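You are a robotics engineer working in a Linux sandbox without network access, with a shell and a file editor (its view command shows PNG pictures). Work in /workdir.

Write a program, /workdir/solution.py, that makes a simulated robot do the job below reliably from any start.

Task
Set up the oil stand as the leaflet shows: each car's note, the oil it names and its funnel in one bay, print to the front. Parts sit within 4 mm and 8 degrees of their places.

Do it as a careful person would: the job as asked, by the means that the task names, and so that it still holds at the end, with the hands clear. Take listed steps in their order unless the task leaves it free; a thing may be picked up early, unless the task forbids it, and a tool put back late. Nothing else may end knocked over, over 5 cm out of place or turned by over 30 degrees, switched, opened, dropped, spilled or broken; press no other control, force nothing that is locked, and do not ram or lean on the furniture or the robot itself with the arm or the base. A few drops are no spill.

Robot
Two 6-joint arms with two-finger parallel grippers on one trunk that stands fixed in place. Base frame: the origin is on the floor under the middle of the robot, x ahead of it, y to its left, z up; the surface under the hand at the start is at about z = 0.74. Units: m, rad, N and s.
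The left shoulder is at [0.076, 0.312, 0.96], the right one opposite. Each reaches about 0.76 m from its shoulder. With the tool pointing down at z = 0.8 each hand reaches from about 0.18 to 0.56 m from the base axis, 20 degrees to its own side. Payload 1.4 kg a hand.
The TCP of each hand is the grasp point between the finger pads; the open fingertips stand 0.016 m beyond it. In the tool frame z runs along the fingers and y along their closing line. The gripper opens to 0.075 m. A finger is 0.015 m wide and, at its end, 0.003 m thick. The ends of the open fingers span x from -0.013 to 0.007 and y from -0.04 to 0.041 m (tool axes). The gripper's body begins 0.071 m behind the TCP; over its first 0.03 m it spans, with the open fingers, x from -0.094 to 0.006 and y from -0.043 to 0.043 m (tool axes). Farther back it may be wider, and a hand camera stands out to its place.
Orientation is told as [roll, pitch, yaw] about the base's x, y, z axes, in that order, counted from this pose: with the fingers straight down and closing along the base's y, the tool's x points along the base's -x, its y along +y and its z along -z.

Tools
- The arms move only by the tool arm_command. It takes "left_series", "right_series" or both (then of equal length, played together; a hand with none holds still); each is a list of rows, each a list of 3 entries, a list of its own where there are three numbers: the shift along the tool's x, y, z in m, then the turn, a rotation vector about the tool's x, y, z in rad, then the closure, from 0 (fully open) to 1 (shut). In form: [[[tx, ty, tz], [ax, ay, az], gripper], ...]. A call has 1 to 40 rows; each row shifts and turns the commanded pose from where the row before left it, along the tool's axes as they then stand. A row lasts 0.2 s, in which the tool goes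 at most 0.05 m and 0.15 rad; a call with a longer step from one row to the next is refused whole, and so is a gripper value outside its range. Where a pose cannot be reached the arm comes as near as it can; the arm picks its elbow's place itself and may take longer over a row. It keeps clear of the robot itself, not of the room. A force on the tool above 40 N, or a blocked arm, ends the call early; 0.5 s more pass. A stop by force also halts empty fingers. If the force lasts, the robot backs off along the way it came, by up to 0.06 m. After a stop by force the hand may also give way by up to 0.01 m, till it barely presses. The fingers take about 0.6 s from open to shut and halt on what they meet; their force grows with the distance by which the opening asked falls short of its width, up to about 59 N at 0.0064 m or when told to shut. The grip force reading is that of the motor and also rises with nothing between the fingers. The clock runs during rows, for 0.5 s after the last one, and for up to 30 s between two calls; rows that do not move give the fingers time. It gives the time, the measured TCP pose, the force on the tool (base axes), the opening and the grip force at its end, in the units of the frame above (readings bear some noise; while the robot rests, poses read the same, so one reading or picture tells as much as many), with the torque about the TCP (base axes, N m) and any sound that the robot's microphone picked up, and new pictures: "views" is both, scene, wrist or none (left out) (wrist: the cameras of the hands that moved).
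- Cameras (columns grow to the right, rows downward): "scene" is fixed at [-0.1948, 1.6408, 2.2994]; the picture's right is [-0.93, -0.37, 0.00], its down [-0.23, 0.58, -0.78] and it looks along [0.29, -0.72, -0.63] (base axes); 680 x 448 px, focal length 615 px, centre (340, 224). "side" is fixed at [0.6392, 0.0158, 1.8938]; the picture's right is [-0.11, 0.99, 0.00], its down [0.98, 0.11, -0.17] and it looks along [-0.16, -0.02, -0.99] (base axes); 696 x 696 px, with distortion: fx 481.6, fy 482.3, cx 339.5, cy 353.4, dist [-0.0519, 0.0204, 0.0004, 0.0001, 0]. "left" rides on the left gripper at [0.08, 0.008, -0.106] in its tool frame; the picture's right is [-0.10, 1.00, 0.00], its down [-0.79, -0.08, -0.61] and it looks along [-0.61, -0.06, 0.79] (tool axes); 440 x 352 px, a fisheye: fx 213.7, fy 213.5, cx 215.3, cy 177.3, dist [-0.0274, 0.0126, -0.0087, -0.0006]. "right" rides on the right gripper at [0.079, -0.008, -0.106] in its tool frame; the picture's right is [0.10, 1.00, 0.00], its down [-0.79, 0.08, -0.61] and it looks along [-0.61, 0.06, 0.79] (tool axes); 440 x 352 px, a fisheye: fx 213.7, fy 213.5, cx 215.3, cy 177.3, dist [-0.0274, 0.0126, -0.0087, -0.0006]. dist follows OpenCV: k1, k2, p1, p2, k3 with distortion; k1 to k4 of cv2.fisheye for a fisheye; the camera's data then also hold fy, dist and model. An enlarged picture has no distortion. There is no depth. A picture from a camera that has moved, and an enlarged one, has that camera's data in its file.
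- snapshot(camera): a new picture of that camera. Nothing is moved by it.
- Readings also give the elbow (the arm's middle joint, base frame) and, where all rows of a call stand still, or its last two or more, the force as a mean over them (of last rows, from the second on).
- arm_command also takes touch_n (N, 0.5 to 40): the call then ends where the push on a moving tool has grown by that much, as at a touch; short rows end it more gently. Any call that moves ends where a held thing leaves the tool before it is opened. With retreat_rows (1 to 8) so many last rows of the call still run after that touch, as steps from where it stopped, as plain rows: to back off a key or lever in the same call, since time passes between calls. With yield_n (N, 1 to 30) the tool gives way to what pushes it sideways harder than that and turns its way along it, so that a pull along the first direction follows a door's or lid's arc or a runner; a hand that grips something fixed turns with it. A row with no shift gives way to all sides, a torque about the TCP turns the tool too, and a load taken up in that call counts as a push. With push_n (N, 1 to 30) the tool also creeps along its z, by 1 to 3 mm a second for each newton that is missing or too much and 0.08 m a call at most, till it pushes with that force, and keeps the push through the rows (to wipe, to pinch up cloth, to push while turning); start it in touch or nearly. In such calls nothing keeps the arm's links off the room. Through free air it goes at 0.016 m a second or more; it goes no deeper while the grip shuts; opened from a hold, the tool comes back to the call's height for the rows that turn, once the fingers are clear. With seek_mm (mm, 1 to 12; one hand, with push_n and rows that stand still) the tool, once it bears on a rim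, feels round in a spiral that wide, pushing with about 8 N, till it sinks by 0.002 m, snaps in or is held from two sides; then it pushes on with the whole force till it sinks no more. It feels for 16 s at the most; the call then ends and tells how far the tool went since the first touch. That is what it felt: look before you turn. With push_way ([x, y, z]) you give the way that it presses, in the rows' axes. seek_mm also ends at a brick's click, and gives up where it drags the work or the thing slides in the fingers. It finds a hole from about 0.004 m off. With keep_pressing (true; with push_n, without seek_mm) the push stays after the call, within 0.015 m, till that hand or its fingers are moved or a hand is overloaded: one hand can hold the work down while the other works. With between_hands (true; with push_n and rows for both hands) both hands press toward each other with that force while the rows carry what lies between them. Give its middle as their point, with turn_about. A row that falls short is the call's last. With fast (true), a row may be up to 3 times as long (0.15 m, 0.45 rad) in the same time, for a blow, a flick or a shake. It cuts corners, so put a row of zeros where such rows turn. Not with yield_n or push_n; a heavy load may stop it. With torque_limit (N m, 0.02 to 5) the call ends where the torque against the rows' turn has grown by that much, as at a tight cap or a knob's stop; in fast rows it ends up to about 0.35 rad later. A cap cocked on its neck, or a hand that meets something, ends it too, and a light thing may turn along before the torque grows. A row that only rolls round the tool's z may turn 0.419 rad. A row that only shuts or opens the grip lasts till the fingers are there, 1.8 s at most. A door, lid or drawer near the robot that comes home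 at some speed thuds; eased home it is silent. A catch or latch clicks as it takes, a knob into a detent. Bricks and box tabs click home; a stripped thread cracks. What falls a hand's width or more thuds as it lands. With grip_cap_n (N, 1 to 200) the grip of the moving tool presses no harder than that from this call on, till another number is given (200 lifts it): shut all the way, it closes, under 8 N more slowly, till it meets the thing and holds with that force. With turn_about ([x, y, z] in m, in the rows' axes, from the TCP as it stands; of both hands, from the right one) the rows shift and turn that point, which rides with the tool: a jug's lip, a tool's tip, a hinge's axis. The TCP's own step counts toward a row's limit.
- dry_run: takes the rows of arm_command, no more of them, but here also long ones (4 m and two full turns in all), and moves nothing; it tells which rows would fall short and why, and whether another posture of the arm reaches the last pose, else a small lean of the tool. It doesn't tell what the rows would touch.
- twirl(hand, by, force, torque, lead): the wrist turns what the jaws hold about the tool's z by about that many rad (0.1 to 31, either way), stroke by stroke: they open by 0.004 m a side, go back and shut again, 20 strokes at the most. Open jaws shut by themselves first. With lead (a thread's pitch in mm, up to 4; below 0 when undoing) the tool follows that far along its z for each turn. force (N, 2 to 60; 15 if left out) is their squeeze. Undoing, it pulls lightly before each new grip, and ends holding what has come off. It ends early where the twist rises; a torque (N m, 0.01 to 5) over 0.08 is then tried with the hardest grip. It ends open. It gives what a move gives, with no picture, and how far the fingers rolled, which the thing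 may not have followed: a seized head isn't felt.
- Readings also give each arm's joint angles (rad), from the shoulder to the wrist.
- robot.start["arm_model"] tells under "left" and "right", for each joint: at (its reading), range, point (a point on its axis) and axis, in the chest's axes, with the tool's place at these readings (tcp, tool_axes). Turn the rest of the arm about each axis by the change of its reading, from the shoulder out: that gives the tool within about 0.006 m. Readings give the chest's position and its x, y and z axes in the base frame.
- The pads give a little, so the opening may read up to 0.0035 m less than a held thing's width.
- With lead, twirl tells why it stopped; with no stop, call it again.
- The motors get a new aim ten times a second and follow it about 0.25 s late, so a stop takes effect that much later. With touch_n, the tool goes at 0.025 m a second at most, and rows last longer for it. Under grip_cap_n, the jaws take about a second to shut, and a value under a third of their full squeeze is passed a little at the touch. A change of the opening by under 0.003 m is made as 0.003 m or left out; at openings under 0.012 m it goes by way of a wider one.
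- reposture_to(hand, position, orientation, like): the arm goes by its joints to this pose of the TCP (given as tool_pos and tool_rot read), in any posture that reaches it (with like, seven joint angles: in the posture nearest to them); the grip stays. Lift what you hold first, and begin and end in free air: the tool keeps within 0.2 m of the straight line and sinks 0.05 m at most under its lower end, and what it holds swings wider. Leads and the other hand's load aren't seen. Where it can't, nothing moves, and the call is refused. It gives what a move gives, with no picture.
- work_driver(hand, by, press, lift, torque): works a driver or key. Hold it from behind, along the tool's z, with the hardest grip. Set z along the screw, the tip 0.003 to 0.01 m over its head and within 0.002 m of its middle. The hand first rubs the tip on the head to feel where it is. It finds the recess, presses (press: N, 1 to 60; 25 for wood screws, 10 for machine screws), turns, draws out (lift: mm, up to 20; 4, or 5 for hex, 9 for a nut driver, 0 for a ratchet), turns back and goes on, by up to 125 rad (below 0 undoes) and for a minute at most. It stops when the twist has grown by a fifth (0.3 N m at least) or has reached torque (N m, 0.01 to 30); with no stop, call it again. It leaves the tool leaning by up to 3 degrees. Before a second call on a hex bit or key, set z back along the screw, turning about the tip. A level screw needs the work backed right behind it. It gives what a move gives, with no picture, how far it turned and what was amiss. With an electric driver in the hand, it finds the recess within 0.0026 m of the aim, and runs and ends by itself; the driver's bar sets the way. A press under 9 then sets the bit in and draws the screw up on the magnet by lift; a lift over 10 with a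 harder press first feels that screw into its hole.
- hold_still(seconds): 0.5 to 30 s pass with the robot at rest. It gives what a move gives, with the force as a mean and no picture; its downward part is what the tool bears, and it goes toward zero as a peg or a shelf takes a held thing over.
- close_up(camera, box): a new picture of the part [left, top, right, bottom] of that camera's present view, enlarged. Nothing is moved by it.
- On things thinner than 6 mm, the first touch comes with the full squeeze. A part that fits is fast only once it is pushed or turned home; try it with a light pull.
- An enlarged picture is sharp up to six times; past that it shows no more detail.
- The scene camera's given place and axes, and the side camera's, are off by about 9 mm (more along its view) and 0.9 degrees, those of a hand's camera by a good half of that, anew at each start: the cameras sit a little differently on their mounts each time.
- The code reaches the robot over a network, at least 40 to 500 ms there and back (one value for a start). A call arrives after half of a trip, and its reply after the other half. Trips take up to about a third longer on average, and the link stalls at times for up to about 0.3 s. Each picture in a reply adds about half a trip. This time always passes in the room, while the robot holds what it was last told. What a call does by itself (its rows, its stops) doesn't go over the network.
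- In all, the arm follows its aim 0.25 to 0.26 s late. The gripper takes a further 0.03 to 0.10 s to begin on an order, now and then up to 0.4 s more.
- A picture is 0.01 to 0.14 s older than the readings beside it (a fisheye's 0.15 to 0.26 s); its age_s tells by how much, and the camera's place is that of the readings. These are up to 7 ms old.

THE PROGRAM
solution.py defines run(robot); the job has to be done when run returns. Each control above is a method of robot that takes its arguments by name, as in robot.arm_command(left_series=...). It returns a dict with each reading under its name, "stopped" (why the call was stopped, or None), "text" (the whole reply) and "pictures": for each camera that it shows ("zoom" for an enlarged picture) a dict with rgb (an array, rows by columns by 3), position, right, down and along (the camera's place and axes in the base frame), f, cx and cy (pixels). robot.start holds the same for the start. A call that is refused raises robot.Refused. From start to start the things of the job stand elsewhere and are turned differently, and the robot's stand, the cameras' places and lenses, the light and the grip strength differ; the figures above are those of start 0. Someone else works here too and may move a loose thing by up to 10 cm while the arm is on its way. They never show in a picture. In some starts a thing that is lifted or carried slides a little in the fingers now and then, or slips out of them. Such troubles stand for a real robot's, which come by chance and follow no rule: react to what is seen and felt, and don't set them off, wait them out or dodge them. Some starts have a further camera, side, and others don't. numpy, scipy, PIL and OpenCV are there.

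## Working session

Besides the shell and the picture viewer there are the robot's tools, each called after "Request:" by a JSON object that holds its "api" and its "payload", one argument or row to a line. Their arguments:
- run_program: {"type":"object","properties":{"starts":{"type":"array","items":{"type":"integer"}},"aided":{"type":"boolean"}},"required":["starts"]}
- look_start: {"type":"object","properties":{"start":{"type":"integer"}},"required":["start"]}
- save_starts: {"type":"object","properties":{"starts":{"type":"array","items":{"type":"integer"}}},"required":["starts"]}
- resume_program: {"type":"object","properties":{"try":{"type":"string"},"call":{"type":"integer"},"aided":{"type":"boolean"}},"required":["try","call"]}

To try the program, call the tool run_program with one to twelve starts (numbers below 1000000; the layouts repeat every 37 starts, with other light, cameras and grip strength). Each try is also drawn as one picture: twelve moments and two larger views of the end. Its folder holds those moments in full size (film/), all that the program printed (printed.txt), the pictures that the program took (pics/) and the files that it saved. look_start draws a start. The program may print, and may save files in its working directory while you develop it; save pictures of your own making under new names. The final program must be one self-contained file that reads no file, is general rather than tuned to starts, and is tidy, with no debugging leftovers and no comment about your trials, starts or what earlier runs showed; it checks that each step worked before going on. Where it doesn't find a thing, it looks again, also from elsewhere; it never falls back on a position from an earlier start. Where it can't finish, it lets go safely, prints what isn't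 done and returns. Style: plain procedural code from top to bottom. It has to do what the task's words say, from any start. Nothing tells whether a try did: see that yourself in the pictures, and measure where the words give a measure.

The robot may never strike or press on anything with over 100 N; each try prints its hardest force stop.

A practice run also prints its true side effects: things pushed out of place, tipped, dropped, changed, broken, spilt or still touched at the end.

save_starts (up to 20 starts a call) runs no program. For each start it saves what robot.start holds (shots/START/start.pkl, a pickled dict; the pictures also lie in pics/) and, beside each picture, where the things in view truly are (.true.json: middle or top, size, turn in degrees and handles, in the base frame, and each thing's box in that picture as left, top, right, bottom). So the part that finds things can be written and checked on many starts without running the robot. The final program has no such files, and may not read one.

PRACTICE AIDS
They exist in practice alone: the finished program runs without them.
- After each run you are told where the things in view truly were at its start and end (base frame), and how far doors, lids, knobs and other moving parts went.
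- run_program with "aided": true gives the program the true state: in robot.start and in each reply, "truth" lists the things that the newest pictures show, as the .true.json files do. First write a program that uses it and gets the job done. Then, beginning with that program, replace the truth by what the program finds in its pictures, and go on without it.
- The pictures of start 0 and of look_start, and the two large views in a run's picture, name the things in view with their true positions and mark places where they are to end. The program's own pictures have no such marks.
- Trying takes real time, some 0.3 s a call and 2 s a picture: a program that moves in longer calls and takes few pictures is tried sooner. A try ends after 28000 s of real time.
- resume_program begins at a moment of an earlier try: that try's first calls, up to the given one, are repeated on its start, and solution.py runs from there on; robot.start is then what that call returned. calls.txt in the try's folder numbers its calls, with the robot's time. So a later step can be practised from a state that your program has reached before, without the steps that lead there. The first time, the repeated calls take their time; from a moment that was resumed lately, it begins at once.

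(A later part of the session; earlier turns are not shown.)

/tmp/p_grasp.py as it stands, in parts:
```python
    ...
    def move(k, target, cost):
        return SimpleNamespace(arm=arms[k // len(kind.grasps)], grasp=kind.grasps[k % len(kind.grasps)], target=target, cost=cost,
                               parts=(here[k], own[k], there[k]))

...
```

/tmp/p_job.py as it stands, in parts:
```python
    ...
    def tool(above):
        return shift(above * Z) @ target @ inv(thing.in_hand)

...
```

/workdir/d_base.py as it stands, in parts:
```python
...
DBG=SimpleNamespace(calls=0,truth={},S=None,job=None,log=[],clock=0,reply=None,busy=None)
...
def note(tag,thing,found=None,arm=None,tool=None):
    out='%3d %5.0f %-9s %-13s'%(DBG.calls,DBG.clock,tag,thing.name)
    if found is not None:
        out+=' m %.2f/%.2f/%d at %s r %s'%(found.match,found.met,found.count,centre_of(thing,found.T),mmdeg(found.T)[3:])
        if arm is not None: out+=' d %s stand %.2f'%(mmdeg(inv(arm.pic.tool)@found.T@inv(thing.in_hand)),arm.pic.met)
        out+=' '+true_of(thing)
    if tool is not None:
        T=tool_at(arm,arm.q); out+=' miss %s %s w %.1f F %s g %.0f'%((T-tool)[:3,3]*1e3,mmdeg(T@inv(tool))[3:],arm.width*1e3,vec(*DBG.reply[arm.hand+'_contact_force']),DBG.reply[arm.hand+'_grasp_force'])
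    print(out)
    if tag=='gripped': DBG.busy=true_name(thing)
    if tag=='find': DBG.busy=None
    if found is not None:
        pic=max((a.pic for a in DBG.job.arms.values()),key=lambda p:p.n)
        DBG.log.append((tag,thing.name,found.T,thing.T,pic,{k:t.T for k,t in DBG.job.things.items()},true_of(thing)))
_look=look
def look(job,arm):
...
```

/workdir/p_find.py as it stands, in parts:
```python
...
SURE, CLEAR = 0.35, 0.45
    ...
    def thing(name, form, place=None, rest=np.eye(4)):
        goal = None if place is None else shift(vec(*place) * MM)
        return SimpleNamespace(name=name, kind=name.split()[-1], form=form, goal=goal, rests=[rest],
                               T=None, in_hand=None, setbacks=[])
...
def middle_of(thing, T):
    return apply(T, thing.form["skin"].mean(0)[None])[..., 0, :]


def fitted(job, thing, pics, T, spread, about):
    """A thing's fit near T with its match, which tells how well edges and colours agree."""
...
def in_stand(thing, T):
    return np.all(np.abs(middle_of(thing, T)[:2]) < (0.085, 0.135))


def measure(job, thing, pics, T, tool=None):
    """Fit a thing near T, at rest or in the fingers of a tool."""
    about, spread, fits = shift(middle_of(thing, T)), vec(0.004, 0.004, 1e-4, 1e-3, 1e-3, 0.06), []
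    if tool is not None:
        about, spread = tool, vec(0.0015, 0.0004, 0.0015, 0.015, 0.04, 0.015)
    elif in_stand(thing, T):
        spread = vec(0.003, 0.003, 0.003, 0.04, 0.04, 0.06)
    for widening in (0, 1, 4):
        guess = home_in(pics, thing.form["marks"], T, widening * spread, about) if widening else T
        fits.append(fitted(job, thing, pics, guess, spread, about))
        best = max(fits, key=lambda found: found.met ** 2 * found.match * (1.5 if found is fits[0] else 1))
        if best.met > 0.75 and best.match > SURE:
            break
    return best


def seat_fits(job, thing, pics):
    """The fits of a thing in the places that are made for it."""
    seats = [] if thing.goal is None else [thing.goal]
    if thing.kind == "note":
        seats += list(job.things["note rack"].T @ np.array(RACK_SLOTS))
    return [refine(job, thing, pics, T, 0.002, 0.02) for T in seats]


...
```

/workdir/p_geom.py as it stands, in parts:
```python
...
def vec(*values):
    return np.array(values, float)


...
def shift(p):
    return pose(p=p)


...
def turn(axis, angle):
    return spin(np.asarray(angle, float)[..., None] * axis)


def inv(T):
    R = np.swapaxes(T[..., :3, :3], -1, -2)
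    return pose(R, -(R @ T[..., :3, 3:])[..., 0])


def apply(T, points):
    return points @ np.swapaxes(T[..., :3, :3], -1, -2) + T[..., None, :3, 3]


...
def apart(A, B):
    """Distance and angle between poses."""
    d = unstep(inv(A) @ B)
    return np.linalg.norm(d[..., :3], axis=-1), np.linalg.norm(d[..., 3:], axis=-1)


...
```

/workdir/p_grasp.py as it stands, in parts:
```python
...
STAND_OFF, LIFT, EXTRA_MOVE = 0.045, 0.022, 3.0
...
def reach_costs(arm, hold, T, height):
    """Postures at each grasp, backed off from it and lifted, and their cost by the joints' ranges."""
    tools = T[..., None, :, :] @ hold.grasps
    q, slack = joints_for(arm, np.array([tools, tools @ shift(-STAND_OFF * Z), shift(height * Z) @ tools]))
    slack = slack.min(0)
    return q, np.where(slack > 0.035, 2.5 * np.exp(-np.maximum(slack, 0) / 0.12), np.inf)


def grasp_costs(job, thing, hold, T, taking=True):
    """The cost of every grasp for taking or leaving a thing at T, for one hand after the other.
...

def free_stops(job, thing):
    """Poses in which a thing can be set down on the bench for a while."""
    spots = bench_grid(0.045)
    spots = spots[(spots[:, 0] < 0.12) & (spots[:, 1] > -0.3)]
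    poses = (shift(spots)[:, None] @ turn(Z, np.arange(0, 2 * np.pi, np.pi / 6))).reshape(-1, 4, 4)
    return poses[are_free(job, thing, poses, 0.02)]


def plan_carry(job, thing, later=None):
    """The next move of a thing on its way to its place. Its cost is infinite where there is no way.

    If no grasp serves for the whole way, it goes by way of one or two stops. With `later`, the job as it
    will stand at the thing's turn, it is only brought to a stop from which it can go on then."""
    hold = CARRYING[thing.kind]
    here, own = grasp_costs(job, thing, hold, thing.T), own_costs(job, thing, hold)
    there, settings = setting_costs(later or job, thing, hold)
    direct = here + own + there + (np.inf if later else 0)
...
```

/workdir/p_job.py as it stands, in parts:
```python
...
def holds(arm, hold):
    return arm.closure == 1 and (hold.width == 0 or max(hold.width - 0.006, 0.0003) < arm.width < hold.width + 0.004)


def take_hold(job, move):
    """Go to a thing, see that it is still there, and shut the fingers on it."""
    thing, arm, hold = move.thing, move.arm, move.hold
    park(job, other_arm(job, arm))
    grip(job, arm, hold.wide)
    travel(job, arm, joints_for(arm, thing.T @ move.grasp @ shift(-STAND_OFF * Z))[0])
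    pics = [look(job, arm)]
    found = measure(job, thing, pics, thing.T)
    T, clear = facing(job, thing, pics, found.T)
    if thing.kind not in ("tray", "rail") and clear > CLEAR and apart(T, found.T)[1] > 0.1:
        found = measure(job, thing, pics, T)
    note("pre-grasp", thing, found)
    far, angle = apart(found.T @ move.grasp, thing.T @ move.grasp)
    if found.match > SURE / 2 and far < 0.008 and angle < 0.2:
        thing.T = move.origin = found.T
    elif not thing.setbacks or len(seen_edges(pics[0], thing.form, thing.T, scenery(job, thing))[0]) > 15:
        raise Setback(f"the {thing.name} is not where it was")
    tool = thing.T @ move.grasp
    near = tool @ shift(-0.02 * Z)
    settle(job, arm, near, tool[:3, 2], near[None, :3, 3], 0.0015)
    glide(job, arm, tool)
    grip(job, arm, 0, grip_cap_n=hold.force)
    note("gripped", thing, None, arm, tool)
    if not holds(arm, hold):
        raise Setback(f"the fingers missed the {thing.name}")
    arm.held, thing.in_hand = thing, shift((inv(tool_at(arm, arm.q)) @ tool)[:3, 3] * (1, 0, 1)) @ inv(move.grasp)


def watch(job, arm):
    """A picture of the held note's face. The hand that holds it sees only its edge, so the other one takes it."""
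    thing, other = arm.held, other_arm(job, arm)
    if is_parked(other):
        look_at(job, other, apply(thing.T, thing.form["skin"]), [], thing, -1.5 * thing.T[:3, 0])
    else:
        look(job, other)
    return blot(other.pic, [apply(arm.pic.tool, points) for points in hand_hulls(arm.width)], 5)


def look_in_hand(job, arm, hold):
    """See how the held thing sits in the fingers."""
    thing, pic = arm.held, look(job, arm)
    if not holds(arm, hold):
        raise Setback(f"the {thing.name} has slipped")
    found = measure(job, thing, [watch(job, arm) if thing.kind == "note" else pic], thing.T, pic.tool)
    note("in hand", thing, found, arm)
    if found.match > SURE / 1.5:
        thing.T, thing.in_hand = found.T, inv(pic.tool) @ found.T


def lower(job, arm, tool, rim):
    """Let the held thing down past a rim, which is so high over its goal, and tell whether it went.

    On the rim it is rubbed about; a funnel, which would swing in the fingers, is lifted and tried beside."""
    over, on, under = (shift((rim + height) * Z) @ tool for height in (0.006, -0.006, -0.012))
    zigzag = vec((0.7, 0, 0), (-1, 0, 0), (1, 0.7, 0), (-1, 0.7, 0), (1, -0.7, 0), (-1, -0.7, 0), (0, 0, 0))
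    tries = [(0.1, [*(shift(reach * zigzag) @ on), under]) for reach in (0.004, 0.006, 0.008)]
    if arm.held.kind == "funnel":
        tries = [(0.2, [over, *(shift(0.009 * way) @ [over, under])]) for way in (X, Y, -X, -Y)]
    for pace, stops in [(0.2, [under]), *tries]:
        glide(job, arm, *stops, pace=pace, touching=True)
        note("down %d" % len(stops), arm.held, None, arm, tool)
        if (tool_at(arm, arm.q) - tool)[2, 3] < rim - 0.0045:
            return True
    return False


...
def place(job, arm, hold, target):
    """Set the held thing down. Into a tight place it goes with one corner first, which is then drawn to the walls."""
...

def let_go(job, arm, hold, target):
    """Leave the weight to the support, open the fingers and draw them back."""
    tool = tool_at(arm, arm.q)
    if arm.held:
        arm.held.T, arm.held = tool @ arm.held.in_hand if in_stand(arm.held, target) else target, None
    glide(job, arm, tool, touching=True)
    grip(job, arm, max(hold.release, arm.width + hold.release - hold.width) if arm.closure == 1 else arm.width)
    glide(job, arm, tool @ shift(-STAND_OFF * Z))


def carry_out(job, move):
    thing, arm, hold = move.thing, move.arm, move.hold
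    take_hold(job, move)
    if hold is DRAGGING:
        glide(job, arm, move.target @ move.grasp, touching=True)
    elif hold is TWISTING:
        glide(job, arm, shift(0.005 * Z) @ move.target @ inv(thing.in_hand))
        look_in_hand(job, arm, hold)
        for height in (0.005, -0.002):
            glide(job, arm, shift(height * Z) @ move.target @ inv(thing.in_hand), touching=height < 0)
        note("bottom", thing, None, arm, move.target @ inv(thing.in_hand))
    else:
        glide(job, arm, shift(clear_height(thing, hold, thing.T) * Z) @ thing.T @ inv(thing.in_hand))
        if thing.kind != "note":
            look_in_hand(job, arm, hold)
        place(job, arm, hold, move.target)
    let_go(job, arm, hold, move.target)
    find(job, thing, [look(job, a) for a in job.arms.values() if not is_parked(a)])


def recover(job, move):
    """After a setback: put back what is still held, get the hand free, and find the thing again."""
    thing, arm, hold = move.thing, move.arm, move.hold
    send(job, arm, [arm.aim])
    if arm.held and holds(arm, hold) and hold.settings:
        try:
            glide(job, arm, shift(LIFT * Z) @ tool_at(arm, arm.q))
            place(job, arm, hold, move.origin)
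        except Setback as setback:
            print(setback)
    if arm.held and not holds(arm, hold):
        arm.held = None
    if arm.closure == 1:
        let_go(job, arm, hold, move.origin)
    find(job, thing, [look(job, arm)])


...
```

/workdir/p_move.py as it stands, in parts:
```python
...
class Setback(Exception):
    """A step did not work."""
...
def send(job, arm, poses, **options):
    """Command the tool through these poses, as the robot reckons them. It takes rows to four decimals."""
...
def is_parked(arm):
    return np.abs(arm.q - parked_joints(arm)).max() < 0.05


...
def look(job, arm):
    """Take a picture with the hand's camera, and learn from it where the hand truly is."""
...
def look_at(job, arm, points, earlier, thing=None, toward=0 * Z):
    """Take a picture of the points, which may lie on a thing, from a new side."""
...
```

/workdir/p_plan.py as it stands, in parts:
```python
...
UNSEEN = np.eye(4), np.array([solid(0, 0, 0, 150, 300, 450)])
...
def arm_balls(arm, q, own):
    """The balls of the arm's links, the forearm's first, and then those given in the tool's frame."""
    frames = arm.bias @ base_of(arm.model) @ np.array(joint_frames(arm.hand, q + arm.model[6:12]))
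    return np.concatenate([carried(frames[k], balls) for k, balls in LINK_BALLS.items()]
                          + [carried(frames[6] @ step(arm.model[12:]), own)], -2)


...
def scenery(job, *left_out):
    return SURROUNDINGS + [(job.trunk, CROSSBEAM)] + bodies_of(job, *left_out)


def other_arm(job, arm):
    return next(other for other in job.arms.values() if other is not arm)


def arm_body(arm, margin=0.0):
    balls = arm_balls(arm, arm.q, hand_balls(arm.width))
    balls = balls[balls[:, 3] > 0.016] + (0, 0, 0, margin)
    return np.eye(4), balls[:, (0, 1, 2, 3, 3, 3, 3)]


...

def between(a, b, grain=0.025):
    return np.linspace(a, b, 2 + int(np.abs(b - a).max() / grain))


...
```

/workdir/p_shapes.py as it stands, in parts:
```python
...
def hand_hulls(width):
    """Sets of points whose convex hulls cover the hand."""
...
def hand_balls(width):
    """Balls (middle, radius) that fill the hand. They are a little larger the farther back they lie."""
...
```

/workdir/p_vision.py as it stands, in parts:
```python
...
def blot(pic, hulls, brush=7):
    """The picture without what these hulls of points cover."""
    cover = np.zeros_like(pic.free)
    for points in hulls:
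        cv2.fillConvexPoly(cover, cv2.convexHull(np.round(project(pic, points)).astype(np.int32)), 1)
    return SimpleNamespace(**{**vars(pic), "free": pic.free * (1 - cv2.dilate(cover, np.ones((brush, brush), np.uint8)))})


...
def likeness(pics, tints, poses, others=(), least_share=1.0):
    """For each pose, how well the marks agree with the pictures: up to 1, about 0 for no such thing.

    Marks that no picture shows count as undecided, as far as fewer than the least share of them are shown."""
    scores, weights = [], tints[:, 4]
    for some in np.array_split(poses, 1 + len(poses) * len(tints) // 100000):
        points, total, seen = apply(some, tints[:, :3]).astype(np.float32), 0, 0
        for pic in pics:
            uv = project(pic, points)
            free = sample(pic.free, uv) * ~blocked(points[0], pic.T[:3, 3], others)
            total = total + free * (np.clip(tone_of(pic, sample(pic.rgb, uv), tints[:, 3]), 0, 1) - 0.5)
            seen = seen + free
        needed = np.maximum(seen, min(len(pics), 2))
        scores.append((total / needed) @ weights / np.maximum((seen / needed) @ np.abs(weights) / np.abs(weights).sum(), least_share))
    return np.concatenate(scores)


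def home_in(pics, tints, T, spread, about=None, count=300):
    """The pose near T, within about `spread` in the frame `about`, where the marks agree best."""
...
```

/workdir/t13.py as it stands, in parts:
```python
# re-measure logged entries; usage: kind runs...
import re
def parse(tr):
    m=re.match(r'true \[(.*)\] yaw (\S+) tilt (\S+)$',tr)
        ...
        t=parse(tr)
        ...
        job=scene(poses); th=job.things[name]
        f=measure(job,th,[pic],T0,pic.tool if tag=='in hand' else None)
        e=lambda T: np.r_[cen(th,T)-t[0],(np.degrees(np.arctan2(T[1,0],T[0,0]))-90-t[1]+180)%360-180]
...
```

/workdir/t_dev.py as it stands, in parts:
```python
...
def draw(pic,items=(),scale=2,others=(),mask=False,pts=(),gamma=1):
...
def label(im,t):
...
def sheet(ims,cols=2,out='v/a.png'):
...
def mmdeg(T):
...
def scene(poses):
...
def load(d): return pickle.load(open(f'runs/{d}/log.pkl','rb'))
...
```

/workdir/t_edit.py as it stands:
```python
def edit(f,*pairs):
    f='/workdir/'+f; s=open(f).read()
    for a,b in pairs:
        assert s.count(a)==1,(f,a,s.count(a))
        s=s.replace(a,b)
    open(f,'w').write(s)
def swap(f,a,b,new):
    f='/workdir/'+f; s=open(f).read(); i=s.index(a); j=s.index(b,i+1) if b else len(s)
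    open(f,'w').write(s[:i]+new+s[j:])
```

```bash
cd /workdir && ./pr 027_start10 | awk '/PLAN call 303/,/PLAN call 392/' | cut -c1-170;  ./pr 027_start10 | awk '/PLAN call 89/,/PLAN call 249/' | grep -E "find|PLAN" | cut -c1-170; cat v/t3a.txt | tail -1
```

```text
PLAN call 303 green bottle set cost 0.8 right yaw 60 lean 64 y 7 to [-10.5 -78 10.4 0 0 0.]
307 879 pre-grasp green bottle m 0.41/0.53/158 at [228.6 -285.2 72.9] r [-0 -0 -68.8] true [224.5 -286 73.] yaw -159 tilt 0
312 890 gripped green bottle miss [0.8 -1.4 -2.] [0.2 0.3 0.] w 29.2 F [1.6 0.3 0.5] g 45
314 893 in hand green bottle m 0.38/0.54/135 at [228.3 -284.1 94.5] r [-0.4 -0.7 -70.6] d [-1.3 -0.2 -3 2.2 -0.2 0.2] stand 0.00 true [226.5 -284 90.] yaw -159 tilt 1
316 904 in hand green bottle m 0.26/0.29/163 at [-2 -64 110.4] r [11.2 -9.3 -1.6] d [14.9 0.7 10.4 2.7 -14.2 -2.2] stand 0.73 true [-15.5 -81 106.] yaw -82 tilt 1
318 911 hover green bottle miss [0.9 0.5 -0.7] [-0.1 0.2 -0.] w 28.9 F [-0.8 0.3 -1.9] g 41
319 912 in hand green bottle m 0.26/0.27/165 at [-11.3 -77.3 108.1] r [0.4 0.3 -0.] d [0.4 0.6 -0.5 -0.2 -0.4 0.1] stand 0.62 true [-23.5 -95 109.] yaw -80 tilt 15
320 915 hover green bottle miss [-0.5 0.1 -0.3] [0.2 -0.1 -0.2] w 28.9 F [0.3 -0.2 -1.5] g 42
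321 917 down 1 green bottle miss [4.7 0.3 18.1] [0.5 -1.9 0.] w 28.9 F [0.1 0 0.6] g 42
323 929 down 8 green bottle miss [3.4 1.2 19.] [0.4 -1.7 0.4] w 28.9 F [1.2 0.5 1.2] g 42
325 944 down 8 green bottle miss [4.8 1.8 18.8] [1.1 -1.7 0.] w 28.9 F [-0.3 -0.8 1.2] g 41
327 960 down 8 green bottle miss [3.7 0.3 19.2] [0.5 -1.3 -0.2] w 28.9 F [0.3 -0.2 -0.4] g 42
SETBACK the green bottle does not go into its place
331 972 in hand green bottle m 0.27/0.29/177 at [183.1 -280.7 77.4] r [0.6 0.8 -68.5] d [2.3 -0.3 2.2 -1.2 -3.2 0.7] stand 0.00 true [173.5 -275 75.] yaw -150 tilt 6
335 982 hover green bottle miss [-47.8 3.4 -7.2] [0.3 1.4 -0.1] w 28.9 F [-1.8 -0.8 5.8] g 42
336 983 in hand green bottle m 0.37/0.37/196 at [184.4 -283 72.9] r [3.7 -6.7 -67.2] d [5.9 -1.1 -3.6 -1.3 -8.6 -1.4] stand 0.00 true [168.5 -276 76.] yaw -150 tilt 8
340 995 hover green bottle miss [-77.6 3.7 -10.3] [0.4 -1.8 0.1] w 28.9 F [0.1 0.7 9.5] g 42
341 997 bottom green bottle miss [-70.5 5.8 -3.8] [-0.2 -3.4 0.1] w 28.9 F [-1.9 -0.2 11.] g 42
345 1004 find green bottle m 0.51/0.51/151 at [156.2 -278.3 73.] r [-0 -0 -83.6] true [153.5 -278 73.] yaw -172 tilt 0
347 1012 find green bottle m 0.55/0.56/285 at [155.8 -277.9 73.] r [0 0 -80.3] true [153.5 -278 73.] yaw -172 tilt 0
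349 1019 find green bottle m 0.58/0.58/437 at [154.8 -277.9 72.9] r [0.1 -0.1 -77.3] true [153.5 -278 73.] yaw -172 tilt 0
352 1031 find green bottle m 0.64/0.64/647 at [154.7 -278.2 73.] r [-0 -0 -79.9] true [153.5 -278 73.] yaw -172 tilt 0
PLAN call 352 green bottle set cost 0.8 right yaw 40 lean 48 y 4 to [-10.5 -78 10.4 0 0 0.]
355 1042 pre-grasp green bottle m 0.59/0.59/200 at [155.2 -279.1 73.1] r [-0 -0 -82.2] true [153.5 -278 73.] yaw -172 tilt 0
359 1050 gripped green bottle miss [0.9 -1 0.1] [-0 0.2 0.1] w 29.2 F [-1.9 -0.7 0.4] g 46
 STOP call 360 stopped in row 7 (right hand): the held thing left the tool; the commanded pose is now the measured one
SETBACK the right arm ended early: stopped in row 7 (right hand): the held thing left the tool; the commanded pose is now the measured one
365 1060 find green bottle m 0.59/0.60/187 at [161.2 -277.7 73.1] r [-0 0 -73.3] true [157.5 -276 73.] yaw -164 tilt 0
367 1068 find green bottle m 0.52/0.52/279 at [158.6 -275.4 73.1] r [-0 -0 -73.4] true [157.5 -276 73.] yaw -164 tilt 0
PLAN call 367 green bottle set cost 0.9 right yaw 70 lean 48 y 6 to [-10.5 -78 10.4 0 0 0.]
370 1075 pre-grasp green bottle m 0.56/0.56/186 at [161.1 -278.7 73.1] r [-0 -0 -75.4] true [157.5 -276 73.] yaw -164 tilt 0
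373 1082 gripped green bottle miss [2.3 1 1.6] [-0.2 -0.2 -0.] w 29.2 F [0.1 1 0.3] g 46
375 1085 in hand green bottle m 0.59/0.60/149 at [161.2 -277.7 97.9] r [0.3 0.2 -74.9] d [-0.2 -0.2 -1.6 -0.6 0.4 -0.1] stand 0.00 true [158.5 -277 95.] yaw -164 tilt 0
377 1095 in hand green bottle m 0.45/0.60/147 at [-11.8 -78.8 122.4] r [-0.9 0.1 0.] d [-0.2 0.1 0.4 0 1 -0.3] stand 0.69 true [-12.5 -80 123.] yaw -90 tilt 0
381 1104 hover green bottle miss [-0.2 -0.5 -1.1] [0.1 -0 -0.2] w 29.2 F [0.3 -0.6 -2.8] g 46
382 1104 in hand green bottle m 0.46/0.59/146 at [-10.8 -78.3 108.1] r [0.1 0 -0.4] d [0 -0 0.2 0.2 -0.1 0.2] stand 0.71 true [-11.5 -80 109.] yaw -90 tilt 1
386 1113 hover green bottle miss [0.8 1.7 -1.3] [-0 0.5 -0.1] w 29.2 F [-1.3 -0.5 -2.2] g 46
387 1115 down 1 green bottle miss [0.4 -2 7.3] [-0 -0.2 -0.3] w 29.2 F [-0.1 -0.2 -2.1] g 46
388 1116 bottom green bottle miss [-1.1 -0.5 -0.2] [0.1 -0.2 0.1] w 29.2 F [-1 0.2 -2.6] g 46
392 1122 find green bottle m 0.61/0.61/166 at [-10.8 -78 83.9] r [1.4 -0.5 0.3] true [-10.5 -78 83.] yaw -89 tilt 0
PLAN call 392 orange note set cost 0.8 left yaw -90 lean 35 y -1 to [-60.5 78 10.4 0 -6.5 0.]
PLAN call 89 orange funnel set cost 2.3 right yaw 105 lean 90 y 12 to [49.5 78 33 0 0 -60.]
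115 347 find orange funnel m 0.63/0.73/85 at [45 73.5 102.7] r [1 -0.4 -60.3] true [45.5 75 104.] yaw -151 tilt 1
PLAN call 115 orange funnel twist cost 0.3 right yaw 60 lean 45 y 6 to [49.5 78 33 0 0 0.]
132 388 find orange funnel m 0.65/0.65/97 at [47.9 70.5 105.5] r [-0.2 0.7 -4.6] true [49.5 73 105.] yaw -89 tilt 2
134 394 find orange funnel m 0.60/0.61/174 at [48.9 72.6 105.6] r [-1.9 1 1.] true [49.5 73 105.] yaw -89 tilt 2
137 413 find orange funnel m 0.58/0.58/266 at [49.1 73 105.4] r [-1.9 1.1 -0.1] true [49.5 73 105.] yaw -89 tilt 2
141 433 find orange funnel m 0.59/0.59/327 at [49.1 73 105.3] r [-1.9 1.2 0.] true [49.5 73 105.] yaw -89 tilt 2
PLAN call 141 blue funnel set cost 2.6 right yaw 120 lean 85 y 10 to [49.5 0 33 0 0 -60.]
168 509 find blue funnel m 0.84/0.84/84 at [46.7 -3.6 104.1] r [2.1 0.1 -58.2] true [45.5 -3 105.] yaw -151 tilt 1
170 518 find blue funnel m 0.74/0.81/132 at [46.1 -4 105.] r [-1.3 -0.1 -60.2] true [45.5 -3 105.] yaw -151 tilt 1
PLAN call 170 blue funnel twist cost 0.4 right yaw 80 lean 50 y 8 to [49.5 0 33 0 0 0.]
186 558 find blue funnel m 0.62/0.62/53 at [50.4 -7.5 106.9] r [-2.6 -0.4 1.8] true [49.5 -5 105.] yaw -92 tilt 2
188 566 find blue funnel m 0.57/0.63/118 at [48.7 -10.5 107.6] r [-2.6 0 -3.8] true [49.5 -5 105.] yaw -92 tilt 2
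PLAN call 188 blue funnel twist cost 0.2 right yaw 45 lean 35 y 4 to [49.5 0 33 0 0 0.]
203 594 find blue funnel m 0.81/0.81/102 at [49.4 -5.4 105.] r [-0.2 1.2 -1.5] true [49.5 -5 105.] yaw -89 tilt 1
205 601 find blue funnel m 0.70/0.82/155 at [49.5 -5.1 104.6] r [-0.3 0.8 0.4] true [49.5 -5 105.] yaw -89 tilt 1
PLAN call 205 green funnel set cost 1.5 right yaw -95 lean -70 y 12 to [49.5 -78 33 0 0 0.]
231 674 find green funnel m 0.51/0.59/76 at [50.7 -85.7 105.3] r [-2.3 -0.3 5.3] true [50.5 -83 105.] yaw -80 tilt 1
233 678 find green funnel m 0.50/0.72/120 at [50.1 -83.1 104.] r [-1.5 0.6 8.8] true [50.5 -83 105.] yaw -80 tilt 1
PLAN call 233 green funnel twist cost 0.2 right yaw 45 lean 35 y 4 to [49.5 -78 33 0 0 0.]
247 706 find green funnel m 0.84/0.84/101 at [50.1 -83.6 104.9] r [-0 -0 -0.1] true [49.5 -83 105.] yaw -90 tilt 0
249 714 find green funnel m 0.66/0.84/151 at [50.1 -83.5 104.8] r [0 0.3 -0.2] true [49.5 -83 105.] yaw -90 tilt 0
PLAN call 249 grey bottle set cost 0.5 left yaw -50 lean 40 y -4 to [-10.5 78 10.4 0 0 0.]
10 drt:set/r1.9 fur:set/r1.6 orf:set/r2.3 orf:twist/r0.4 blf:set/r2.8 blf:twist/r0.7 grf:set/r1.7 grb:set/l0.5 blb:set/l0.5 grb:set/r0.8 orn:set/l0.8 bln:set/l0.8 grn:set/l1.1 36s
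```

```bash
cd /workdir && cat > t4.py <<'E'
d=sys.argv[1]; ns=[int(x) for x in sys.argv[2:]]
ims=[]
for tag,nm,T,T0,pic,poses,tr in load(d):
    if pic.n not in ns: continue
    job=scene(poses); t=job.things[nm]
    im=draw(pic,[(t.form,T0,(255,0,255)),(t.form,T,(0,255,255))],others=scenery(job,t),scale=1.5)
    ims.append(label(im,f'{pic.n} {tag} {tr}'))
sheet(ims,3)
E
cp t4.py t15.py; ./mk t15.py 027_start10 307 314 316 319 331 355 365 375 377
```

```text
(no output)
```

View /workdir/v/a.png

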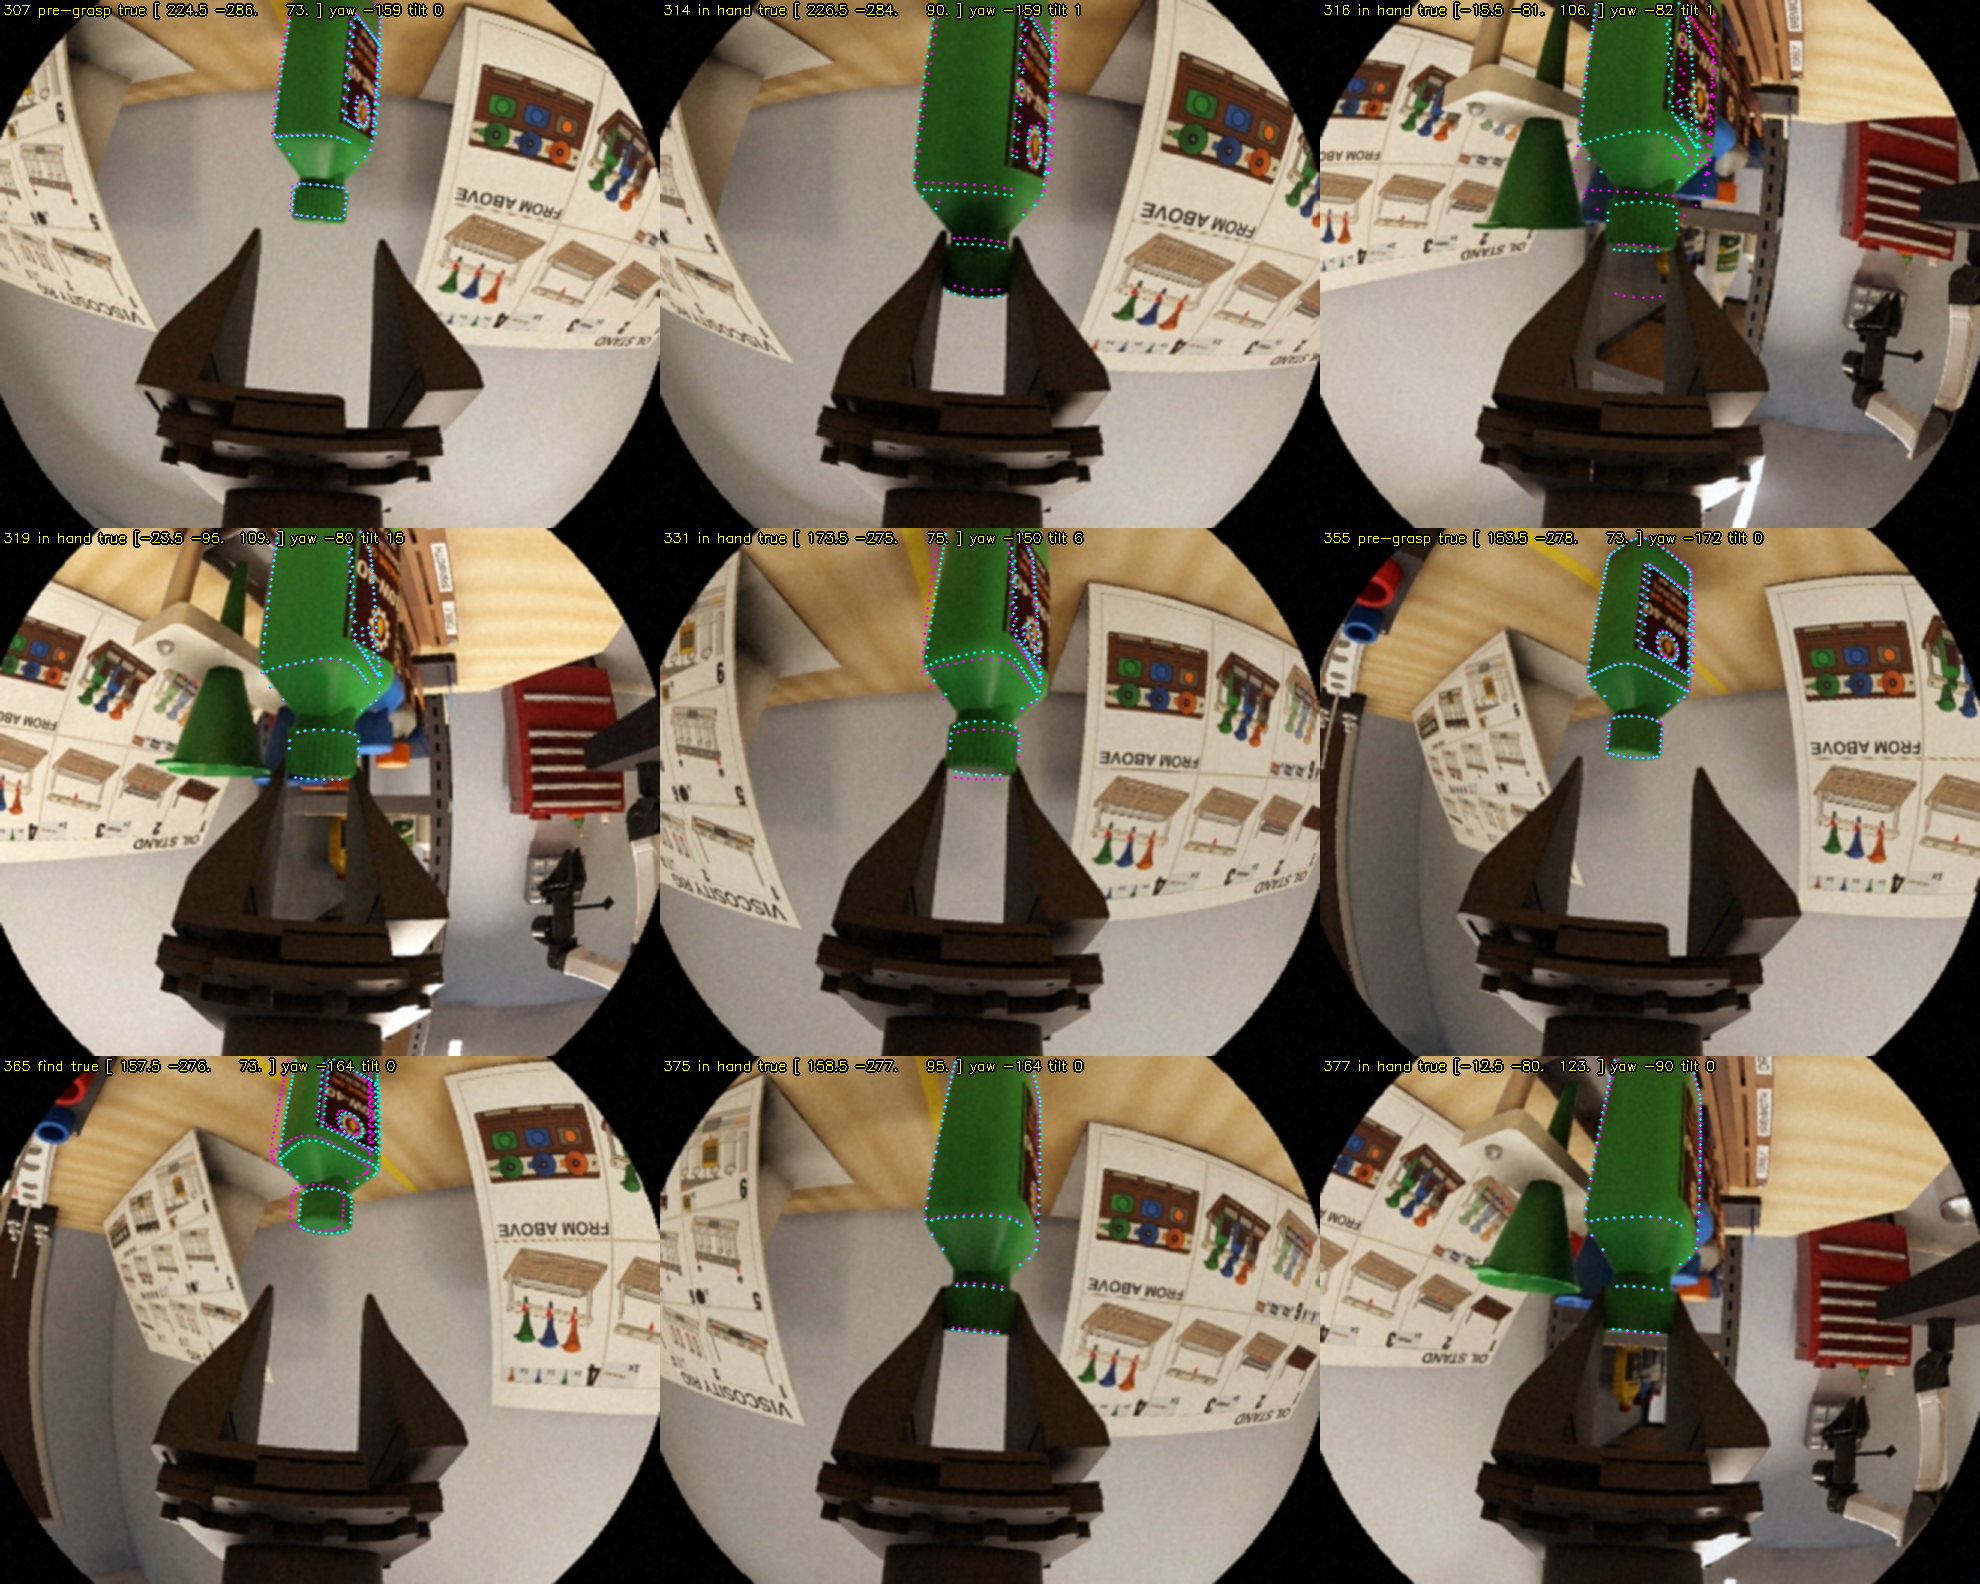

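```bash
cd /workdir && cat > t16.py <<'E'
# synthetic slides: usage runs...
SNUG=vec(0.0015, 0.0004, 0.0015, 0.015, 0.04, 0.015)
def measure2(job, thing, pics, T, tool):
    loose=vec(0.004, 0.0006, 0.004, 0.07, 0.07, 0.07)
    fits=[fitted(job, thing, pics, T, SNUG, tool)]
    for drop,widen in ((0,0),(0.004,1),(0.012,1),(0.012,2),(0.02,1)):
        best = max(fits, key=lambda found: found.met ** 2 * found.match * (1.5 if found is fits[0] else 1))
        if best.met > 0.75 and best.match > SURE: break
        about=shift(-drop*Z)@tool
        guess=shift(-drop*Z)@T
        if widen: guess = home_in(pics, thing.form["marks"], guess, widen*loose*vec(1,1,1,.3,1,.3), about)
        f=fitted(job, thing, pics, guess, loose, about)
        fits.append(fitted(job, thing, pics, f.T, loose, about))
    return max(fits, key=lambda found: found.met ** 2 * found.match * (1.5 if found is fits[0] else 1))
R=np.random.default_rng(0); res={}
for d in sys.argv[1:]:
    for tag,name,T,T0,pic,poses,tr in load(d):
        if tag!='in hand' or 'note' in name: continue
        job=scene(poses); th=job.things[name]
        if d=='027_start10' and 315<pic.n<340:
            if pic.n==316:
                f=measure2(job,th,[pic],T0,pic.tool); print('real',cen(th,f.T),mmdeg(f.T)[3:],f.match,f.met,tr)
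            continue
        if R.random()<.4: continue
        drop=R.uniform(.004,.018); piv=R.normal()*.12; roll=R.normal()*.1*(th.kind in('bottle','funnel'))
        P=shift(drop*Z)@pic.tool@turn(Y,piv)@inv(pic.tool)@T@turn(Z,roll)
        err=lambda A: np.linalg.norm(apply(A,th.form['skin'])-apply(T,th.form['skin']),axis=1)[th.form['skin'][:,2]<.001].max()*1e3
        t0=time.time(); a=measure(job,th,[pic],P,pic.tool); b=measure2(job,th,[pic],P,pic.tool); c=measure2(job,th,[pic],T0,pic.tool)
        res.setdefault(th.kind,[]).append((err(P),err(a.T),err(b.T),err(c.T),b.match,c.match))
for k,v in res.items():
    v=np.array(v); print(k,len(v)); print(v.T.round(1)[:4]); print(v.T[4:].round(2))
E
time ./mk t16.py 027_start10 027_start1 026_start3
```

```text
real [-13.4 -77.5 106.8] [ 1.67 -0.57  4.45] 0.38012895557717225 0.453925707465491 true [-15.5 -81.  106. ] yaw -82 tilt 1
tray 8
[[13.2 28.2 27.4 30.6 18.7 25.1  6.9 19.2]
 [ 9.8 22.5 11.  33.9 24.9 21.3  3.1 30. ]
 [ 0.4  7.7  6.3  4.5  4.9  1.5  3.1  8. ]
 [ 0.   0.   0.   0.   0.   0.   0.   0. ]]
[[0.71 0.49 0.68 0.72 0.75 0.7  0.75 0.8 ]
 [0.7  0.53 0.63 0.7  0.71 0.67 0.77 0.78]]
rail 7
[[20.3 19.6 14.3 21.8 17.8 39.7 24.3]
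 [ 2.4  4.5  0.1  0.5  9.   1.6 13.9]
 [ 0.3  1.   0.2  0.2  0.1  1.6  0.5]
 [ 0.   0.   0.   0.   0.   0.   0. ]]
[[0.92 0.87 0.94 0.9  0.91 0.96 0.93]
 [0.92 0.87 0.93 0.9  0.91 0.97 0.93]]
funnel 31
[[20.9 19.9 10.   4.3 24.7 10.  23.2 23.3 26.7 31.2 14.  25.8 24.6 15.5 24.8 18.1 15.8 16.7  5.6 11.5 56.9 20.3 12.7 14.2 21.6 41.   8.5 16.7  4.8 17.7 27.8]
 [20.5 22.6  0.6  6.2 12.3  9.3  0.8 16.8 30.7  3.4  3.4  1.3 15.9  7.3  5.6  4.5  5.1  6.4  3.   5.1 49.2 10.6  7.3  4.4  4.9  3.3  0.9 12.9 12.8 19.3 23.2]
 [ 8.4  7.6  0.4  6.2  9.2  3.9  0.3  4.8 10.5  0.7  3.4  1.3  2.4  2.2  0.8  0.4  0.6  2.5  3.   0.7  1.2  3.3  1.6  4.4  1.6  0.4  1.9  1.5 22.1 15.2 26. ]
 [ 0.   0.   0.   0.   0.   0.   0.   0.   0.   0.   0.   0.   0.   0.   0.   0.   0.   2.8  0.   0.   0.   0.   0.   0.   0.   0.   2.4  0.  22.3 19.9  8.3]]
[[0.68 0.69 0.76 0.74 0.73 0.73 0.75 0.44 0.38 0.77 0.58 0.68 0.68 0.74 0.83 0.83 0.81 0.49 0.78 0.73 0.71 0.73 0.78 0.93 0.82 0.81 0.39 0.65 0.44 0.42 0.37]
 [0.67 0.66 0.71 0.86 0.74 0.73 0.78 0.33 0.35 0.75 0.48 0.65 0.7  0.7  0.81 0.79 0.8  0.49 0.73 0.68 0.63 0.64 0.86 0.97 0.76 0.79 0.39 0.63 0.43 0.38 0.45]]
bottle 35
[[26.1 26.9 37.1 12.5 18.6 22.4 20.1 19.2 19.9 17.4 22.  18.8 42.4 19.  18.  41.5 10.7 13.9 20.4 18.2 41.2 56.1 19.  24.6 24.8 24.1 16.6 14.9 12.3 15.6  7.8 18.1  8.5
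  29.4 28.6]
 [ 1.9  1.7  5.3  4.6 36.3  4.8 10.8 18.7 19.6 17.4 10.8  8.2 10.1  0.9  2.8 42.7  5.4  3.1  2.2  0.4  1.3 75.   7.1 40.6 44.7 15.2  8.3  9.3  5.5  2.  33.1  7.6  0.5
  10.6  2. ]
 [ 0.9  0.2  0.6  4.   0.9  1.7  6.5  6.  18.1 11.   8.3  0.8 18.6  0.4  0.2 50.2  0.7  1.2  0.1  0.4  2.  47.8  2.6  2.6 52.  13.6  8.   9.3  3.3  1.2  6.7  1.2  0.5
   1.5  1.2]
 [ 0.   0.   0.   0.   0.   0.4  0.2  0.3  0.9 15.6  1.2  0.4  2.3  0.   0.   0.1  0.   0.   0.   0.   0.1  0.7  2.3  5.7  5.6  5.8  8.2  9.3  3.3  1.3  0.   0.   0.2
   1.1  0.8]]
[[0.46 0.52 0.46 0.44 0.41 0.59 0.47 0.49 0.07 0.13 0.12 0.54 0.47 0.67 0.51 0.35 0.65 0.42 0.75 0.67 0.76 0.39 0.45 0.4  0.45 0.2  0.4  0.54 0.51 0.49 0.44 0.63 0.66
  0.63 0.61]
 [0.46 0.53 0.45 0.41 0.38 0.57 0.43 0.45 0.08 0.14 0.14 0.52 0.5  0.66 0.51 0.47 0.63 0.42 0.75 0.67 0.75 0.56 0.43 0.48 0.44 0.44 0.38 0.54 0.5  0.48 0.48 0.6  0.66
  0.63 0.59]]
real	1m13.041s
user	1m12.617s
sys	0m0.384s
```

```bash
cd /workdir && cat > t4e.py <<'E'
from t_edit import *
swap('p_find.py','def measure(','def seat_fits','''def first_good(fits):
    """The best of some fits, which are tried until one is good. The first has the benefit of the doubt."""
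    best, merit = None, -1
    for found in fits:
        score = found.met ** 2 * found.match * (1.5 if best is None else 1)
        if score > merit:
            best, merit = found, score
        if best.met > 0.75 and best.match > SURE:
            break
    return best


def measure(job, thing, pics, T):
    """Fit a thing that is at rest near T."""
    about, spread = shift(middle_of(thing, T)), vec(0.004, 0.004, 1e-4, 1e-3, 1e-3, 0.06)
    if in_stand(thing, T):
        spread = vec(0.003, 0.003, 0.003, 0.04, 0.04, 0.06)
    guesses = (home_in(pics, thing.form["marks"], T, k * spread, about) if k else T for k in (0, 1, 4))
    return first_good(fitted(job, thing, pics, guess, spread, about) for guess in guesses)


def fits_in_hand(job, thing, pics, tool):
    """Fits of a held thing: first as it sat in the fingers, then as if it had slid down or turned in them."""
    yield fitted(job, thing, pics, thing.T, vec(0.0015, 0.0004, 0.0015, 0.015, 0.04, 0.015), tool)
    spread = vec(0.004, 0.0006, 0.004, 0.02, 0.07, 0.02)
    loose = spread * vec(1, 1, 1, 3.5, 1, 3.5) if thing.kind in ("bottle", "funnel") else spread
    for drop, widening in ((0, 0), (0.004, 1), (0.012, 1), (0.008, 3), (0.02, 1)):
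        about, T = shift(-drop * Z) @ [tool, thing.T]
        T = home_in(pics, thing.form["marks"], T, widening * spread, about) if widening else T
        yield fitted(job, thing, pics, fitted(job, thing, pics, T, loose, about).T, loose, about)


''')
swap('p_job.py','def watch(','def lower(','''def watch(job, arm):
    """A picture of the held thing from the other hand, if that can get a view of it."""
    thing, other = arm.held, other_arm(job, arm)
    try:
        if is_parked(other):
            look_at(job, other, apply(thing.T, thing.form["skin"][::3]), [], thing, -1.5 * X * (thing.kind == "note"))
        else:
            look(job, other)
    except Setback:
        return []
    return [blot(other.pic, [apply(arm.pic.tool, points) for points in hand_hulls(arm.width)], 5)]


def check_hold(arm, hold):
    if not holds(arm, hold):
        raise Setback(f"the {arm.held.name} has slipped from the fingers")


def look_in_hand(job, arm, hold):
    """See how the held thing sits in the fingers.

    The other hand looks too where the thing has slid, and at a note, of which the holding hand sees only the edge."""
    thing, tool = arm.held, look(job, arm).tool
    check_hold(arm, hold)
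    pics = [] if thing.kind == "note" else [arm.pic]
    found = first_good(fits_in_hand(job, thing, pics, tool))
    note("in hand", thing, found, arm)
    if found.match < SURE / 1.5 or apart(found.T, thing.T)[0] > 0.007 or not is_parked(other_arm(job, arm)):
        found = first_good(fits_in_hand(job, thing, pics + watch(job, arm), tool))
        note("watched", thing, found, arm)
    if found.match > SURE / 1.5:
        thing.T, thing.in_hand = found.T, inv(tool) @ found.T


''')
edit('p_job.py',('''        if thing.kind != "note":
            look_in_hand(job, arm, hold)
''','''        check_hold(arm, hold)
'''),
('''            place(job, arm, hold, move.origin)
''','''            target = resting_place(job, arm, hold, move.origin)
            place(job, arm, hold, target)
'''),
('''    thing, arm, hold = move.thing, move.arm, move.hold
    send(job, arm, [arm.aim])
''','''    thing, arm, hold, target = move.thing, move.arm, move.hold, move.origin
    send(job, arm, [arm.aim])
'''),
('''        let_go(job, arm, hold, move.origin)
''','''        let_go(job, arm, hold, target)
'''))
edit('p_grasp.py',('''def plan_carry(''','''def resting_place(job, arm, hold, origin):
    """Where the held thing can be put down as it now sits in the fingers: where it came from, or else near by."""
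    thing, hand = arm.held, list(job.arms).index(arm.hand)
    if thing.kind == "note":
        return origin
    as_held = SimpleNamespace(**{**vars(hold), "grasps": inv(thing.in_hand)[None]})
    poses = np.concatenate([[origin], free_stops(job, thing, origin if thing.kind == "funnel" else np.eye(4))])
    costs = reach_costs(arm, as_held, poses, LIFT)[1][:, 0] + 5 * apart(poses, origin)[0]
    return next((T for T in poses[np.argsort(costs)[:40]] if grasp_costs(job, thing, as_held, T, False)[hand] < 2), origin)


def plan_carry('''),
('''def free_stops(job, thing):
    """Poses in which a thing can be set down on the bench for a while."""''','''def free_stops(job, thing, rest=np.eye(4)):
    """Poses in which a thing can be set down on the bench for a while, resting on it as in the pose `rest`."""'''),
('''np.pi / 6))).reshape(-1, 4, 4)
    return poses[are''','''np.pi / 6))).reshape(-1, 4, 4)
    poses = poses @ shift(-middle_of(thing, rest) * (1, 1, 0)) @ rest
    return poses[are'''))
edit('p_vision.py',('''    scores, weights = [], tints[:, 4]
''','''    scores, weights = [], tints[:, 4]
'''))
E
python t4e.py; grep -n "def likeness" -A16 p_vision.py | tail -12
```

```text
71-    for some in np.array_split(poses, 1 + len(poses) * len(tints) // 100000):
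72-        points, total, seen = apply(some, tints[:, :3]).astype(np.float32), 0, 0
73-        for pic in pics:
74-            uv = project(pic, points)
75-            free = sample(pic.free, uv) * ~blocked(points[0], pic.T[:3, 3], others)
76-            total = total + free * (np.clip(tone_of(pic, sample(pic.rgb, uv), tints[:, 3]), 0, 1) - 0.5)
77-            seen = seen + free
78-        needed = np.maximum(seen, min(len(pics), 2))
79-        scores.append((total / needed) @ weights / np.maximum((seen / needed) @ np.abs(weights) / np.abs(weights).sum(), least_share))
80-    return np.concatenate(scores)
81-
82-
```

```bash
cd /workdir && cat > t4e.py <<'E'
from t_edit import *
edit('p_vision.py',('''        points, total, seen = apply(some, tints[:, :3]).astype(np.float32), 0, 0
''','''        points, (total, seen) = apply(some, tints[:, :3]).astype(np.float32), np.zeros((2, len(some), len(tints)))
'''),('np.maximum(seen, min(len(pics), 2))','np.maximum(seen, np.clip(len(pics), 1, 2))'))
swap('p_plan.py','def arm_body','def between','''def arm_body(arm, margin=0.0, sinking=0.0):
    """An arm as a body, with a margin all round and room to sink."""
    balls = arm_balls(arm, arm.q, hand_balls(arm.width))
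    balls = balls[balls[:, 3] > 0.016] + (0, 0, 0, margin)
    return np.eye(4), balls[:, (0, 1, 2, 3, 3, 3, 3)] + sinking / 2 * vec(0, 0, -1, 0, 0, 1, 0)


def obstacles(job, arm):
    other = other_arm(job, arm)
    return scenery(job, arm.held) + [arm_body(other, 0.03, 0.11 if other.held else 0)] + ([UNSEEN] if job.searching else [])


''')
edit('p_job.py',('''    if found.match < SURE / 1.5 or apart(found.T, thing.T)[0] > 0.007 or not is_parked(other_arm(job, arm)):
''','''    slid = np.linalg.norm(apply(found.T - thing.T, thing.form["skin"]), axis=1).max() > 0.007
    if slid or found.match < SURE / 1.5 or not is_parked(other_arm(job, arm)):
'''))
edit('d_base.py',("""        pic=max((a.pic for a in DBG.job.arms.values()),key=lambda p:p.n)
""","""        pic=max((a.pic for a in DBG.job.arms.values()),key=lambda p:p.n)
        if tag=='in hand' and thing.kind=='note': return
"""))
edit('t13.py',("f=measure(job,th,[pic],T0,pic.tool if tag=='in hand' else None)","th.T=T0; f=first_good(fits_in_hand(job,th,[pic],pic.tool)) if tag=='in hand' else measure(job,th,[pic],T0)"))
E
python t4e.py; ./mk t13.py funnel 027_start10 | tail -5; ./res 027_start10 392
```

```text
027_start10 216 in hand green funnel prior [ -3.8   0.5   3.  -10. ] old [ -3.8  -0.1   2.9 -10.5] new [ -3.8  -0.1   2.9 -10.5] 0.33 0.56
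027_start10 221 in hand green funnel prior [ -2.5  -0.9   2.  -10.9] old [ -2.5  -1.1   2.  -11. ] new [ -2.5  -1.1   2.  -11. ] 0.35 0.56
027_start10 231 find green funnel prior [ -1.3   0.2   1.6 -10. ] old [-0.7 -0.2  0.7 -4.7] new [-0.8 -0.7  0.4 -9. ] 0.42 0.51
35 rms [ 1.33  2.71  4.82 24.22  1.84  2.86  4.78 24.12  1.99  2.79  4.54 24.06  0.66  0.77] 
median [0.9  1.3  1.1  1.17 0.8  2.2  0.7  1.5  1.2  1.4  1.   1.5  0.66 0.76]
```

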